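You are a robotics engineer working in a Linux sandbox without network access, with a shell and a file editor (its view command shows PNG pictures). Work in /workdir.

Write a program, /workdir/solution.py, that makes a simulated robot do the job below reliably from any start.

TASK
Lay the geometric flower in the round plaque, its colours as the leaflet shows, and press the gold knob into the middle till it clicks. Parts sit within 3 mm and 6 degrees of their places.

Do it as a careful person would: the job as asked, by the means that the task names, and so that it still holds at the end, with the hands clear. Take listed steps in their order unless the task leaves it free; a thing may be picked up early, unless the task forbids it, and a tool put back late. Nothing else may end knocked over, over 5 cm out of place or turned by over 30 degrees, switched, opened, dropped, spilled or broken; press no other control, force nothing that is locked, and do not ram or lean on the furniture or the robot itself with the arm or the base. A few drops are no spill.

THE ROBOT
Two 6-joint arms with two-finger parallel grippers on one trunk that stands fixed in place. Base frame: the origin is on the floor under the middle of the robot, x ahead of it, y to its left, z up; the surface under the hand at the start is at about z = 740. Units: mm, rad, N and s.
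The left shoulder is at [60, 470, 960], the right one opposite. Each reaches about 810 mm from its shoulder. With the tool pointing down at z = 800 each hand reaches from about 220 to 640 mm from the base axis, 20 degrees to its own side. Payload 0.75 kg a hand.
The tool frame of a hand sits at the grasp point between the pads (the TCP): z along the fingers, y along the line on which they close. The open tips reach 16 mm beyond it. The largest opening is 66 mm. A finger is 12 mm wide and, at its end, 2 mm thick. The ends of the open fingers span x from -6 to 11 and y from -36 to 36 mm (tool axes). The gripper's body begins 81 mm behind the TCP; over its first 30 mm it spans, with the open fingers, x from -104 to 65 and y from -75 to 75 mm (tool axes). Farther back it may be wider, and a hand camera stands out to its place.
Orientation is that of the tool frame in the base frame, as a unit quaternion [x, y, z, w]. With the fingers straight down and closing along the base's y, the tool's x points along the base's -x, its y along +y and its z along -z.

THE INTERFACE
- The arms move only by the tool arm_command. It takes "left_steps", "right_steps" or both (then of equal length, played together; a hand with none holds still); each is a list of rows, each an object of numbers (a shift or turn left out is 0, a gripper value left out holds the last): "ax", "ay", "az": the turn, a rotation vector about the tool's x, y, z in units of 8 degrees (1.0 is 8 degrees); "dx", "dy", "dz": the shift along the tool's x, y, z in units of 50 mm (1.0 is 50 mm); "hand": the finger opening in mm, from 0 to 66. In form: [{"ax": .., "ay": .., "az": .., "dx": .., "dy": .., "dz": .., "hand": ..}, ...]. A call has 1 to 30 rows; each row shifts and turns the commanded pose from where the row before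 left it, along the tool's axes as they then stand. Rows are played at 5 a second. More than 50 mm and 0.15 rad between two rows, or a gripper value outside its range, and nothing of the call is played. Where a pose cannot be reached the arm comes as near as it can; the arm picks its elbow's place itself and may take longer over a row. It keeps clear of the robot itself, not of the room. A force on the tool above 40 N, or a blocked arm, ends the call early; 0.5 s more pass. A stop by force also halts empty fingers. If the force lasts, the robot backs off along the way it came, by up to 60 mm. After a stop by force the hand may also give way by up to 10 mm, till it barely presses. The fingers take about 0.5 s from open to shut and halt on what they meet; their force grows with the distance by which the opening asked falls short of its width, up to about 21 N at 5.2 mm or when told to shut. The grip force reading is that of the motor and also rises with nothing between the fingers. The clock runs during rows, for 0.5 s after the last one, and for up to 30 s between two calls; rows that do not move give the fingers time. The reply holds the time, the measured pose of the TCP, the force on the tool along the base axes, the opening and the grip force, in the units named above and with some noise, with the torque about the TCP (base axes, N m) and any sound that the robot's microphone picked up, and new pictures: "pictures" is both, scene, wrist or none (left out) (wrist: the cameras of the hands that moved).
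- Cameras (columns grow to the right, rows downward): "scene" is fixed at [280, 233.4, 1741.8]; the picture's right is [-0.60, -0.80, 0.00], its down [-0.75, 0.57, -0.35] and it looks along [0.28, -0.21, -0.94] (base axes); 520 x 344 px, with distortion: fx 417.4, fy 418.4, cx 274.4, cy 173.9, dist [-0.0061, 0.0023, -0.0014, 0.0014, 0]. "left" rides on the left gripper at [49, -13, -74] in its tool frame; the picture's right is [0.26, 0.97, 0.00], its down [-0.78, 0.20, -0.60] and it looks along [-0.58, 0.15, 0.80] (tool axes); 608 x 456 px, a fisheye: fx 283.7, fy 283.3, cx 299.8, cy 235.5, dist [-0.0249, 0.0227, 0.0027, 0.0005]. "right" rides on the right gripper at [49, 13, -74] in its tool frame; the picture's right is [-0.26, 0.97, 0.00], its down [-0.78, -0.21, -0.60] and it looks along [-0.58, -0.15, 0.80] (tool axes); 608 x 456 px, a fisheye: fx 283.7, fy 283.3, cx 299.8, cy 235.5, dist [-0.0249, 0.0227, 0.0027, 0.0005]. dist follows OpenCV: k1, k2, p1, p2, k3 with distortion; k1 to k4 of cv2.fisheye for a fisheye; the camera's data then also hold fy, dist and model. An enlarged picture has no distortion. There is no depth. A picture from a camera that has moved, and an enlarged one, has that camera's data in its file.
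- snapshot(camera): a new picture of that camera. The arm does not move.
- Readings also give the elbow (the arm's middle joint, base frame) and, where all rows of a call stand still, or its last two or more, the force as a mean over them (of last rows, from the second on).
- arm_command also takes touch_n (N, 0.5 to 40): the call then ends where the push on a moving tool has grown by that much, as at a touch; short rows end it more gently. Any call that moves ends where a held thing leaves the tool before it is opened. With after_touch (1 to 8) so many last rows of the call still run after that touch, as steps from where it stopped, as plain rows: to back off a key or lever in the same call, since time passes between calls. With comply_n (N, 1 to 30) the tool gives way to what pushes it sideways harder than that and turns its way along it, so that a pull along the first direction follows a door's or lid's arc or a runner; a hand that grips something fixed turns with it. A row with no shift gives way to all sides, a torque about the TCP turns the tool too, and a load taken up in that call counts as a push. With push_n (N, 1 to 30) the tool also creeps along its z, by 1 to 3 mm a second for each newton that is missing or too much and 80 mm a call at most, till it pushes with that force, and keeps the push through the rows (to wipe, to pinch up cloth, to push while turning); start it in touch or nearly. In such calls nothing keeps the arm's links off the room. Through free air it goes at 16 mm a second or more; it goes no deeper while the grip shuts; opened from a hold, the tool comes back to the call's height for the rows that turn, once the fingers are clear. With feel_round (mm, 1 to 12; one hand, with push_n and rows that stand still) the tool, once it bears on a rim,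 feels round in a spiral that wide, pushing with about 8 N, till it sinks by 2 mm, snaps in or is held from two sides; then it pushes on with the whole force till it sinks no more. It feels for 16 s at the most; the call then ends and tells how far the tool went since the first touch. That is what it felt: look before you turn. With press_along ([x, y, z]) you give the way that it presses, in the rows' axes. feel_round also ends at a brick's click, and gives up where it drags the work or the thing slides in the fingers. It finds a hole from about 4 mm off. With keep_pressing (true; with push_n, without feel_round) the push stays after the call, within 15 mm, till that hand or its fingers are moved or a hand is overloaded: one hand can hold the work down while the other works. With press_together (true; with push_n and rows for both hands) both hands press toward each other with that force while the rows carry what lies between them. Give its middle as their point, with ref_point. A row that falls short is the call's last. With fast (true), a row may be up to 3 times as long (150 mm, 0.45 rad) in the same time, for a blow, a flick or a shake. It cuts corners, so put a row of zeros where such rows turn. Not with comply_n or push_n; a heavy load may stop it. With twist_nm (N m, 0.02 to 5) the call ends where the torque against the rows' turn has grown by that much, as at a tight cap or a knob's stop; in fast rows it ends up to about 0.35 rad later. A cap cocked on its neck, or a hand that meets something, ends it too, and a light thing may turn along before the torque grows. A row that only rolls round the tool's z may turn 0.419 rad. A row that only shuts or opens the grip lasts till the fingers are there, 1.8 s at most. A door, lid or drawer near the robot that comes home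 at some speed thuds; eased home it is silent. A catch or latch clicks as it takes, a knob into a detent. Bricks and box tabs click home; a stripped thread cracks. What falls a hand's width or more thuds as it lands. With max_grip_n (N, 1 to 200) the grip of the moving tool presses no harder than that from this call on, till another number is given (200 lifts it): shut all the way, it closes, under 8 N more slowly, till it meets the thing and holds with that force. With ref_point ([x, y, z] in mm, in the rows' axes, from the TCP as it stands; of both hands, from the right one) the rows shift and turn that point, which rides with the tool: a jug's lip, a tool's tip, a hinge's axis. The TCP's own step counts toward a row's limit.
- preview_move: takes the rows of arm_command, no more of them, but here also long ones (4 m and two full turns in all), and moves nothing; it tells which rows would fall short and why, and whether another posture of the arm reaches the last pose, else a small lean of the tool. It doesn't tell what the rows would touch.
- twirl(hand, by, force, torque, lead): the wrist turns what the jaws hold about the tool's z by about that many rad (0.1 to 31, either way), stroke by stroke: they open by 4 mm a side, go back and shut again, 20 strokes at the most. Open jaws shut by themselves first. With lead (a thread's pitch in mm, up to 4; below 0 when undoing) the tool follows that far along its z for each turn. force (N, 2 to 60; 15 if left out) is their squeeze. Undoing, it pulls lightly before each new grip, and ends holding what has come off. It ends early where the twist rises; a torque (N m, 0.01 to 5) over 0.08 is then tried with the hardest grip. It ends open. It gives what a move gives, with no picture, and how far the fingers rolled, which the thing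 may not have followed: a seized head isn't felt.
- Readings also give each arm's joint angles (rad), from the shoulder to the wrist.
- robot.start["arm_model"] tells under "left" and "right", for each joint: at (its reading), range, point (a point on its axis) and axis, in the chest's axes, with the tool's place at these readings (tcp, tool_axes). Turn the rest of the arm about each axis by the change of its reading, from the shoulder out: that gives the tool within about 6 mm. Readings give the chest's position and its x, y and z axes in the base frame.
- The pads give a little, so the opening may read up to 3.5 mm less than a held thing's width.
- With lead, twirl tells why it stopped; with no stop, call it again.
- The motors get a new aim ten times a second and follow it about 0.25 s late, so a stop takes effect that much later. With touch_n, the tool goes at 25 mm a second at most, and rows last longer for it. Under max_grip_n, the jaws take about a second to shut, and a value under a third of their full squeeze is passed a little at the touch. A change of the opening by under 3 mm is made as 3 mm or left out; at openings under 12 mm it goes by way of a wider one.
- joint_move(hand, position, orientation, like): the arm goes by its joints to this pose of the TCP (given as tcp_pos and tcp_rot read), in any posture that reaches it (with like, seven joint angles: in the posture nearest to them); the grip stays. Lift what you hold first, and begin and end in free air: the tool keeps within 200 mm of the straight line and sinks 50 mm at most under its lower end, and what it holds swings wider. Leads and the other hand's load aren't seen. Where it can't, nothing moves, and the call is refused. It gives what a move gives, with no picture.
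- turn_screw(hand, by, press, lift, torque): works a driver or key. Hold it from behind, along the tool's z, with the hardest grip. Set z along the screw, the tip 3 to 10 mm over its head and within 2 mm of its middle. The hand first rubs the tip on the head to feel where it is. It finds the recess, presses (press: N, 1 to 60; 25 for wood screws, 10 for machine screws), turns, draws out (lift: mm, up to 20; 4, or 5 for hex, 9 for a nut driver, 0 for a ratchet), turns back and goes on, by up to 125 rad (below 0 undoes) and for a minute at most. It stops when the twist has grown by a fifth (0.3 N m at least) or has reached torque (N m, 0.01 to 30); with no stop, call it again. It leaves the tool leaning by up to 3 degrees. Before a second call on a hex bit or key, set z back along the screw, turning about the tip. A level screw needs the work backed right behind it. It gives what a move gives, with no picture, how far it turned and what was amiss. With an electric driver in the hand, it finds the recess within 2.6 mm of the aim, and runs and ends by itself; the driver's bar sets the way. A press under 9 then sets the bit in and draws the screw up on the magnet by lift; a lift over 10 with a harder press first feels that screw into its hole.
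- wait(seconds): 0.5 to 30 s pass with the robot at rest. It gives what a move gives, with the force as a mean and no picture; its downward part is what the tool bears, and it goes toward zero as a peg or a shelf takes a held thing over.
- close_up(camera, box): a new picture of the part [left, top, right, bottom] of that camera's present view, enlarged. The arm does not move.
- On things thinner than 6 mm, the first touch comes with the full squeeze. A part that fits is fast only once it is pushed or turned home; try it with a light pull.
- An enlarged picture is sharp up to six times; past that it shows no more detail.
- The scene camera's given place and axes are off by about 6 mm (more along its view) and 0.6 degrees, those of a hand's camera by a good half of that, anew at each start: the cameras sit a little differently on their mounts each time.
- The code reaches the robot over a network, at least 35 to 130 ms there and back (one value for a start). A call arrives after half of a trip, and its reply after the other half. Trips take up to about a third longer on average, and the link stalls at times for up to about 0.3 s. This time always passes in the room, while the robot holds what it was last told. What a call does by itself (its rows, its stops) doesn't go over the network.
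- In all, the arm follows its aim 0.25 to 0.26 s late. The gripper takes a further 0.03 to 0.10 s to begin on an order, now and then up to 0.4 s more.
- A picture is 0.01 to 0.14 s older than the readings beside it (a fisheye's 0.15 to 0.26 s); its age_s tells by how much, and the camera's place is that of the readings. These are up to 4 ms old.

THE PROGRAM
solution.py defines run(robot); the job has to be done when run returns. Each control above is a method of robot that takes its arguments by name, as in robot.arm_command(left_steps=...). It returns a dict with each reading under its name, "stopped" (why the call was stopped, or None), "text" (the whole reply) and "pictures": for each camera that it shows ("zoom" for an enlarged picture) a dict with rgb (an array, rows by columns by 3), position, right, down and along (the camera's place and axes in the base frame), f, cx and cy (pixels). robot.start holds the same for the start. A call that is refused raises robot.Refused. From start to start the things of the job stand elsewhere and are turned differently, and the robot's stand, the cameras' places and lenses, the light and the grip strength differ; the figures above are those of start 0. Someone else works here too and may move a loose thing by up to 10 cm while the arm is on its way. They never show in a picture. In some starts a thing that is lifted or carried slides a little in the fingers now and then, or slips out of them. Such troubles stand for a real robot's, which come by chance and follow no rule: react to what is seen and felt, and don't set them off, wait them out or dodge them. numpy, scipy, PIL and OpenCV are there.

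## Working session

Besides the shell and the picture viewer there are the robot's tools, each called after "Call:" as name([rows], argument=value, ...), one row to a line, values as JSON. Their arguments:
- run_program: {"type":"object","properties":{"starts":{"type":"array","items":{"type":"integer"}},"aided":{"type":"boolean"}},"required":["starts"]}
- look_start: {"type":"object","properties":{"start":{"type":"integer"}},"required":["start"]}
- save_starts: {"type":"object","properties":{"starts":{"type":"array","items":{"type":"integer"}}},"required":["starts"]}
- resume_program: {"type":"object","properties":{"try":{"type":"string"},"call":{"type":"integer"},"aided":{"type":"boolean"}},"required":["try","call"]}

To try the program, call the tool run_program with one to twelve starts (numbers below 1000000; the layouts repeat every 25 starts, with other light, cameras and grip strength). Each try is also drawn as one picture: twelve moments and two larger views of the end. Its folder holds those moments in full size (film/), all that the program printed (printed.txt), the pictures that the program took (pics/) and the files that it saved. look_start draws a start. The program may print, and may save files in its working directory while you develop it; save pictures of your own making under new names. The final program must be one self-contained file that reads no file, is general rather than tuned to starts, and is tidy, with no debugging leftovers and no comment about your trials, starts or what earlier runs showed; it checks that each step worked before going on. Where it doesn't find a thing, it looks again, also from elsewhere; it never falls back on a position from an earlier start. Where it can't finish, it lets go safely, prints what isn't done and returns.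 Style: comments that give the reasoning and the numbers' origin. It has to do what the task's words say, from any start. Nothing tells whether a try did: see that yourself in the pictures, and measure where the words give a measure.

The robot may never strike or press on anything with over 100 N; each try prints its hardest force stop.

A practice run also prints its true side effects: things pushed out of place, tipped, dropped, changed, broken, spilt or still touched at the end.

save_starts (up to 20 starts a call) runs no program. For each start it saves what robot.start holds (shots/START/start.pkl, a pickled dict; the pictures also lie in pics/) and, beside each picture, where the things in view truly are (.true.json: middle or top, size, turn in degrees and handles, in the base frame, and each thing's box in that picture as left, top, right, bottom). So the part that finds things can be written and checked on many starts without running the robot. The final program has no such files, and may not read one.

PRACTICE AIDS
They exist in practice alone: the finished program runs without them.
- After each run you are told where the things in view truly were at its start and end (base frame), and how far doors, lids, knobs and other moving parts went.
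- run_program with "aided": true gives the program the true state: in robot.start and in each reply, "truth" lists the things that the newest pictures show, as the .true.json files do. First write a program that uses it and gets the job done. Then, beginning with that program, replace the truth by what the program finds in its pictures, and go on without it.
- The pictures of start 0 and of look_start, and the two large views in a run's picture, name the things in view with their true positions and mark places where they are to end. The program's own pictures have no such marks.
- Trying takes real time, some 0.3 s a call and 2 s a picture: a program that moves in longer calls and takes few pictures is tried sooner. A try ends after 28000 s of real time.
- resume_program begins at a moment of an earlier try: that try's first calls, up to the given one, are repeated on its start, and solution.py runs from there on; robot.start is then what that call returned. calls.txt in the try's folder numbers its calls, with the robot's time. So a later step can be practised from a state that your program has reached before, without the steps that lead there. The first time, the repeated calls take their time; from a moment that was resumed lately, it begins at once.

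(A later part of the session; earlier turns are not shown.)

```bash
cd /workdir; for s in 3 9; do awk '/ BACK /{f=1} f' runs/022_start$s/notes.txt | grep -E 'slide|BACK|fingers|STOP' | cut -c1-220; done
```

```text
526 BACK [360.3, -13.7, 762.0] 30.8 home [563.8, -11.2, 762.0] 29.9
534 fingers [1.6, -2.2, -11.3] [2.6, -5.5, 3.8] 0.1
538 fingers [-1.3, -1.5, -12.4] [2.2, 1.9, 4.8] 0.5
538 slide 0.0 [[270.7, 89.6, 749.0], [268.6, -121.6, 749.9]] [([2.6, -5.5, 3.8], [0.9, -0.7, 1.7]), ([2.2, 1.9, 4.8], [-0.9, 0.5, 2.2])]
539 slide 9.1 [[279.3, 93.8, 746.9], [278.3, -123.6, 748.4]] [([0.1, -1.5, 1.7], [-2.7, 2.7, 1.0]), ([1.0, -0.1, 3.3], [-2.9, -2.7, 1.0])]
540 slide 15.7 [[282.4, 93.6, 747.0], [288.3, -124.2, 749.1]] [([-8.0, -1.2, 0.4], [-7.5, 8.2, 5.2]), ([0.3, 0.2, 3.0], [-1.6, -2.6, 0.8])]
541 slide 16.4 [[282.6, 93.6, 747.1], [289.7, -124.6, 749.4]] [([-20.7, -1.2, -0.8], [-15.0, 14.4, 9.1]), ([-7.2, 0.3, 2.6], [-7.8, -7.2, 7.8])]
542 slide 30.4 [[301.8, 93.9, 747.4], [298.4, -124.2, 749.5]] [([-15.0, -0.7, -1.9], [-10.7, 10.3, 5.5]), ([-7.1, 1.0, 2.4], [-6.0, -6.9, 6.7])]
543 slide 41.7 [[316.1, 94.3, 748.1], [306.6, -123.6, 749.4]] [([-11.5, 0.0, -2.3], [-10.2, 8.6, 3.3]), ([-10.1, 2.0, 1.9], [-9.8, -6.9, 6.2])]
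544 slide 48.6 [[323.4, 93.7, 748.8], [313.3, -123.8, 750.0]] [([-13.5, 0.0, -2.2], [-12.7, 11.4, 6.2]), ([-16.1, 2.6, 2.1], [-12.5, -10.2, 8.2])]
545 slide 63.8 [[337.9, 94.6, 748.8], [329.1, -122.9, 750.0]] [([-8.1, 1.1, -2.4], [-8.8, 10.1, 4.8]), ([-13.2, 3.9, 2.2], [-11.5, -9.6, 9.7])]
546 slide 75.4 [[349.6, 95.3, 750.4], [340.4, -122.2, 750.0]] [([-5.9, 2.7, -1.0], [-8.8, 9.0, 2.7]), ([-14.5, 5.5, 2.3], [-11.8, -9.9, 8.5])]
547 slide 75.7 [[350.0, 95.1, 750.3], [340.8, -122.8, 750.0]] [([-14.6, 3.6, -0.0], [-18.1, 18.9, 14.9]), ([-26.7, 6.8, 2.3], [-20.6, -15.2, 16.2])]
548 slide 99.0 [[365.6, 89.4, 750.5], [371.8, -127.9, 750.1]] [([-8.5, -0.8, 1.0], [-10.4, 10.7, 8.6]), ([-8.5, 2.6, 2.5], [-9.6, -8.5, 6.7])]
549 slide 99.5 [[366.0, 89.2, 750.5], [372.4, -128.1, 750.0]] [([-21.0, -5.8, 2.1], [-18.8, 16.2, 16.4]), ([-16.5, -1.9, 2.5], [-21.8, -21.5, 18.7])]
550 slide 116.5 [[383.0, 92.1, 750.5], [389.4, -125.4, 750.0]] [([-17.3, -7.7, 3.1], [-15.7, 11.7, 14.8]), ([-8.5, -4.0, 2.5], [-14.8, -14.5, 10.7])]
551 slide 130.4 [[397.7, 93.2, 750.4], [402.5, -123.9, 750.2]] [([-15.8, -8.9, 4.0], [-16.2, 12.1, 15.5]), ([-4.3, -4.8, 2.8], [-9.0, -11.4, 8.8])]
552 STOPPED stopped in row 5 (left hand): the force on the tool passed its limit at 40 N (the readings are from after the stop); the commanded pose is now the measured one
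565 BACK [475.7, -14.9, 762.0] 30.5 home [563.8, -11.2, 762.0] 29.9
573 fingers [0.5, -0.6, -10.8] [-3.5, -6.2, 7.4] 0.1
577 fingers [-0.4, -1.4, -11.9] [-1.3, 2.0, 4.0] 0.2
577 slide 0.0 [[384.5, 88.2, 750.5], [388.1, -124.4, 750.0]] [([-3.5, -6.2, 7.4], [0.8, -1.1, 1.5]), ([-1.3, 2.0, 4.0], [-0.6, -0.3, 1.7])]
578 slide 7.5 [[391.8, 90.6, 747.2], [395.8, -125.6, 747.4]] [([-7.2, -4.3, 4.1], [-2.7, 3.1, 0.6]), ([-4.4, 0.3, 1.3], [-3.5, -3.4, 1.2])]
579 slide 15.2 [[398.0, 90.4, 748.9], [405.1, -125.5, 748.8]] [([-12.1, -4.9, 3.6], [-5.6, 3.1, 3.1]), ([-6.0, 0.4, 0.8], [-6.5, -5.7, 2.4])]
580 slide 18.4 [[401.0, 90.1, 749.4], [408.3, -125.6, 749.0]] [([-20.7, -6.1, 3.1], [-14.8, 12.4, 9.8]), ([-12.6, -0.2, 0.1], [-11.7, -10.1, 8.0])]
581 slide 31.0 [[414.4, 89.2, 749.4], [420.4, -126.1, 749.3]] [([-19.4, -7.8, 2.3], [-13.2, 11.3, 5.3]), ([-10.6, -1.6, -0.3], [-13.5, -11.5, 7.6])]
582 slide 42.3 [[426.8, 90.7, 750.0], [430.4, -124.7, 749.3]] [([-18.5, -8.5, 2.1], [-13.0, 9.6, 4.7]), ([-10.9, -2.3, -0.8], [-14.2, -11.6, 6.7])]
583 slide 52.1 [[437.0, 92.5, 750.2], [439.6, -122.9, 749.6]] [([-19.3, -7.9, 1.9], [-14.6, 11.2, 5.6]), ([-12.7, -1.6, -1.0], [-13.0, -11.0, 6.0])]
584 slide 64.3 [[448.8, 92.5, 751.1], [452.2, -122.1, 750.3]] [([-18.3, -7.7, 2.6], [-13.7, 11.2, 6.3]), ([-11.4, -0.6, -0.6], [-14.7, -11.6, 6.5])]
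585 slide 78.2 [[462.9, 92.4, 751.8], [466.0, -122.0, 750.6]] [([-15.2, -7.6, 3.7], [-14.3, 11.1, 6.0]), ([-8.8, -0.5, -0.1], [-11.8, -9.7, 4.1])]
586 slide 87.3 [[472.0, 92.9, 751.5], [475.0, -121.3, 751.0]] [([-17.1, -7.6, 4.2], [-15.9, 12.3, 8.7]), ([-10.9, -0.2, 0.6], [-15.6, -12.8, 8.0])]
587 slide 100.5 [[486.1, 93.6, 752.0], [487.3, -120.4, 751.1]] [([-13.8, -7.1, 5.4], [-13.8, 11.3, 7.1]), ([-9.7, 0.4, 1.5], [-13.6, -10.8, 7.0])]
599 BACK [558.0, -12.8, 762.0] 29.1 home [563.8, -11.2, 762.0] 29.9
550 BACK [362.8, 4.2, 762.0] 28.4 home [565.5, 33.4, 762.0] 29.5
558 fingers [0.1, 0.6, -11.1] [4.1, -0.6, 4.4] 0.3
562 fingers [0.2, -0.1, -10.9] [2.8, 4.0, 7.1] 0.2
562 slide 0.0 [[263.4, 102.9, 749.9], [281.8, -108.5, 750.7]] [([4.1, -0.6, 4.4], [0.1, 0.0, 1.6]), ([2.8, 4.0, 7.1], [0.6, 0.6, 1.8])]
563 slide 7.9 [[271.7, 105.6, 748.7], [289.4, -110.3, 748.3]] [([1.3, 0.6, 3.2], [-2.4, 2.2, 1.0]), ([-0.4, 0.8, 4.6], [-2.4, -3.2, 1.1])]
564 slide 15.7 [[278.1, 106.9, 749.3], [298.3, -108.2, 750.0]] [([-2.8, -0.3, 2.9], [-4.8, 5.3, 5.0]), ([-2.5, 0.8, 4.6], [-4.4, -5.2, 3.0])]
565 slide 15.8 [[278.1, 107.0, 749.3], [298.5, -108.2, 749.7]] [([-13.7, -1.9, 2.5], [-12.1, 8.8, 9.4]), ([-12.5, -0.7, 3.8], [-12.0, -13.7, 11.4])]
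566 slide 16.1 [[278.4, 107.1, 749.3], [298.7, -108.3, 749.8]] [([-24.3, -3.4, 2.1], [-18.7, 13.1, 14.2]), ([-22.4, -2.3, 3.1], [-19.5, -20.8, 17.2])]
567 slide 38.2 [[300.8, 110.2, 749.5], [320.1, -105.1, 750.1]] [([-13.7, -1.8, 1.9], [-13.0, 10.3, 8.6]), ([-11.8, -0.7, 2.7], [-10.9, -12.3, 6.7])]
568 slide 52.6 [[315.1, 112.0, 749.6], [334.4, -103.3, 750.3]] [([-10.7, -1.5, 1.7], [-10.1, 6.4, 6.2]), ([-8.4, -0.5, 2.4], [-9.4, -10.8, 3.9])]
569 slide 63.4 [[326.0, 113.4, 749.7], [344.9, -101.8, 750.5]] [([-10.8, -2.0, 1.6], [-10.3, 7.9, 6.6]), ([-8.6, -0.8, 2.2], [-9.3, -10.0, 3.6])]
570 slide 70.0 [[332.2, 114.1, 750.3], [351.8, -100.8, 751.1]] [([-15.4, -3.3, 2.0], [-14.5, 11.4, 11.2]), ([-12.4, -1.6, 2.7], [-13.1, -14.8, 9.6])]
571 slide 85.0 [[347.3, 116.6, 750.3], [366.2, -98.0, 751.1]] [([-11.7, -2.7, 2.3], [-12.6, 9.3, 7.7]), ([-8.8, -1.0, 2.9], [-11.5, -13.0, 6.9])]
572 slide 96.1 [[358.6, 118.8, 750.5], [376.9, -96.3, 751.3]] [([-11.4, -2.0, 2.8], [-12.1, 10.1, 8.3]), ([-9.0, -0.7, 3.3], [-12.0, -12.5, 8.8])]
573 slide 103.0 [[364.5, 118.7, 750.5], [384.8, -95.9, 751.7]] [([-16.1, -3.3, 3.3], [-17.4, 13.8, 15.0]), ([-12.0, -1.4, 4.0], [-16.1, -16.1, 11.4])]
574 slide 118.9 [[380.0, 121.0, 750.9], [400.7, -93.6, 751.9]] [([-12.2, -3.0, 4.0], [-15.2, 9.6, 11.5]), ([-6.8, -1.1, 4.9], [-12.5, -15.1, 9.8])]
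575 slide 130.1 [[391.1, 122.3, 750.7], [411.9, -92.4, 751.9]] [([-12.4, -3.6, 4.5], [-16.3, 10.5, 14.6]), ([-5.9, -1.8, 5.6], [-13.8, -15.3, 10.9])]
576 slide 141.6 [[401.8, 123.6, 750.8], [424.0, -90.9, 751.9]] [([-13.1, -4.7, 5.2], [-14.5, 10.4, 13.0]), ([-4.2, -2.5, 6.4], [-14.2, -15.6, 11.7])]
577 slide 152.6 [[412.6, 125.1, 750.7], [435.0, -89.3, 751.6]] [([-14.1, -5.8, 5.7], [-18.5, 11.6, 15.8]), ([-3.1, -3.4, 6.9], [-15.3, -15.3, 12.1])]
578 slide 164.2 [[424.0, 127.0, 750.9], [446.5, -87.3, 752.0]] [([-14.5, -6.5, 6.5], [-18.6, 10.2, 15.9]), ([-1.5, -3.8, 7.9], [-15.6, -15.6, 13.3])]
579 slide 175.5 [[435.4, 128.3, 750.9], [457.6, -85.7, 751.7]] [([-14.8, -7.6, 7.2], [-19.8, 11.3, 17.9]), ([-0.4, -4.4, 8.4], [-15.7, -17.4, 13.4])]
580 slide 191.4 [[452.9, 131.5, 750.8], [471.3, -83.1, 752.0]] [([-9.3, -6.9, 7.7], [-14.3, 7.6, 14.6]), ([3.2, -4.2, 9.3], [-10.5, -12.7, 10.8])]
581 slide 200.0 [[461.5, 133.1, 750.6], [479.6, -81.5, 752.1]] [([-11.4, -7.1, 8.2], [-18.9, 10.0, 17.3]), ([0.6, -4.5, 10.3], [-17.8, -19.1, 15.1])]
582 slide 208.8 [[470.3, 134.4, 750.6], [488.2, -80.2, 751.7]] [([-13.4, -7.1, 8.7], [-23.9, 13.5, 21.4]), ([-1.9, -4.4, 10.9], [-21.0, -21.4, 18.2])]
583 slide 215.7 [[476.7, 135.6, 750.6], [495.6, -79.5, 751.6]] [([-12.8, -6.7, 9.2], [-21.7, 13.3, 21.1]), ([-0.9, -4.3, 11.5], [-21.7, -20.9, 18.4])]
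594 BACK [555.9, 31.6, 762.0] 27.8 home [565.5, 33.4, 762.0] 29.5
```

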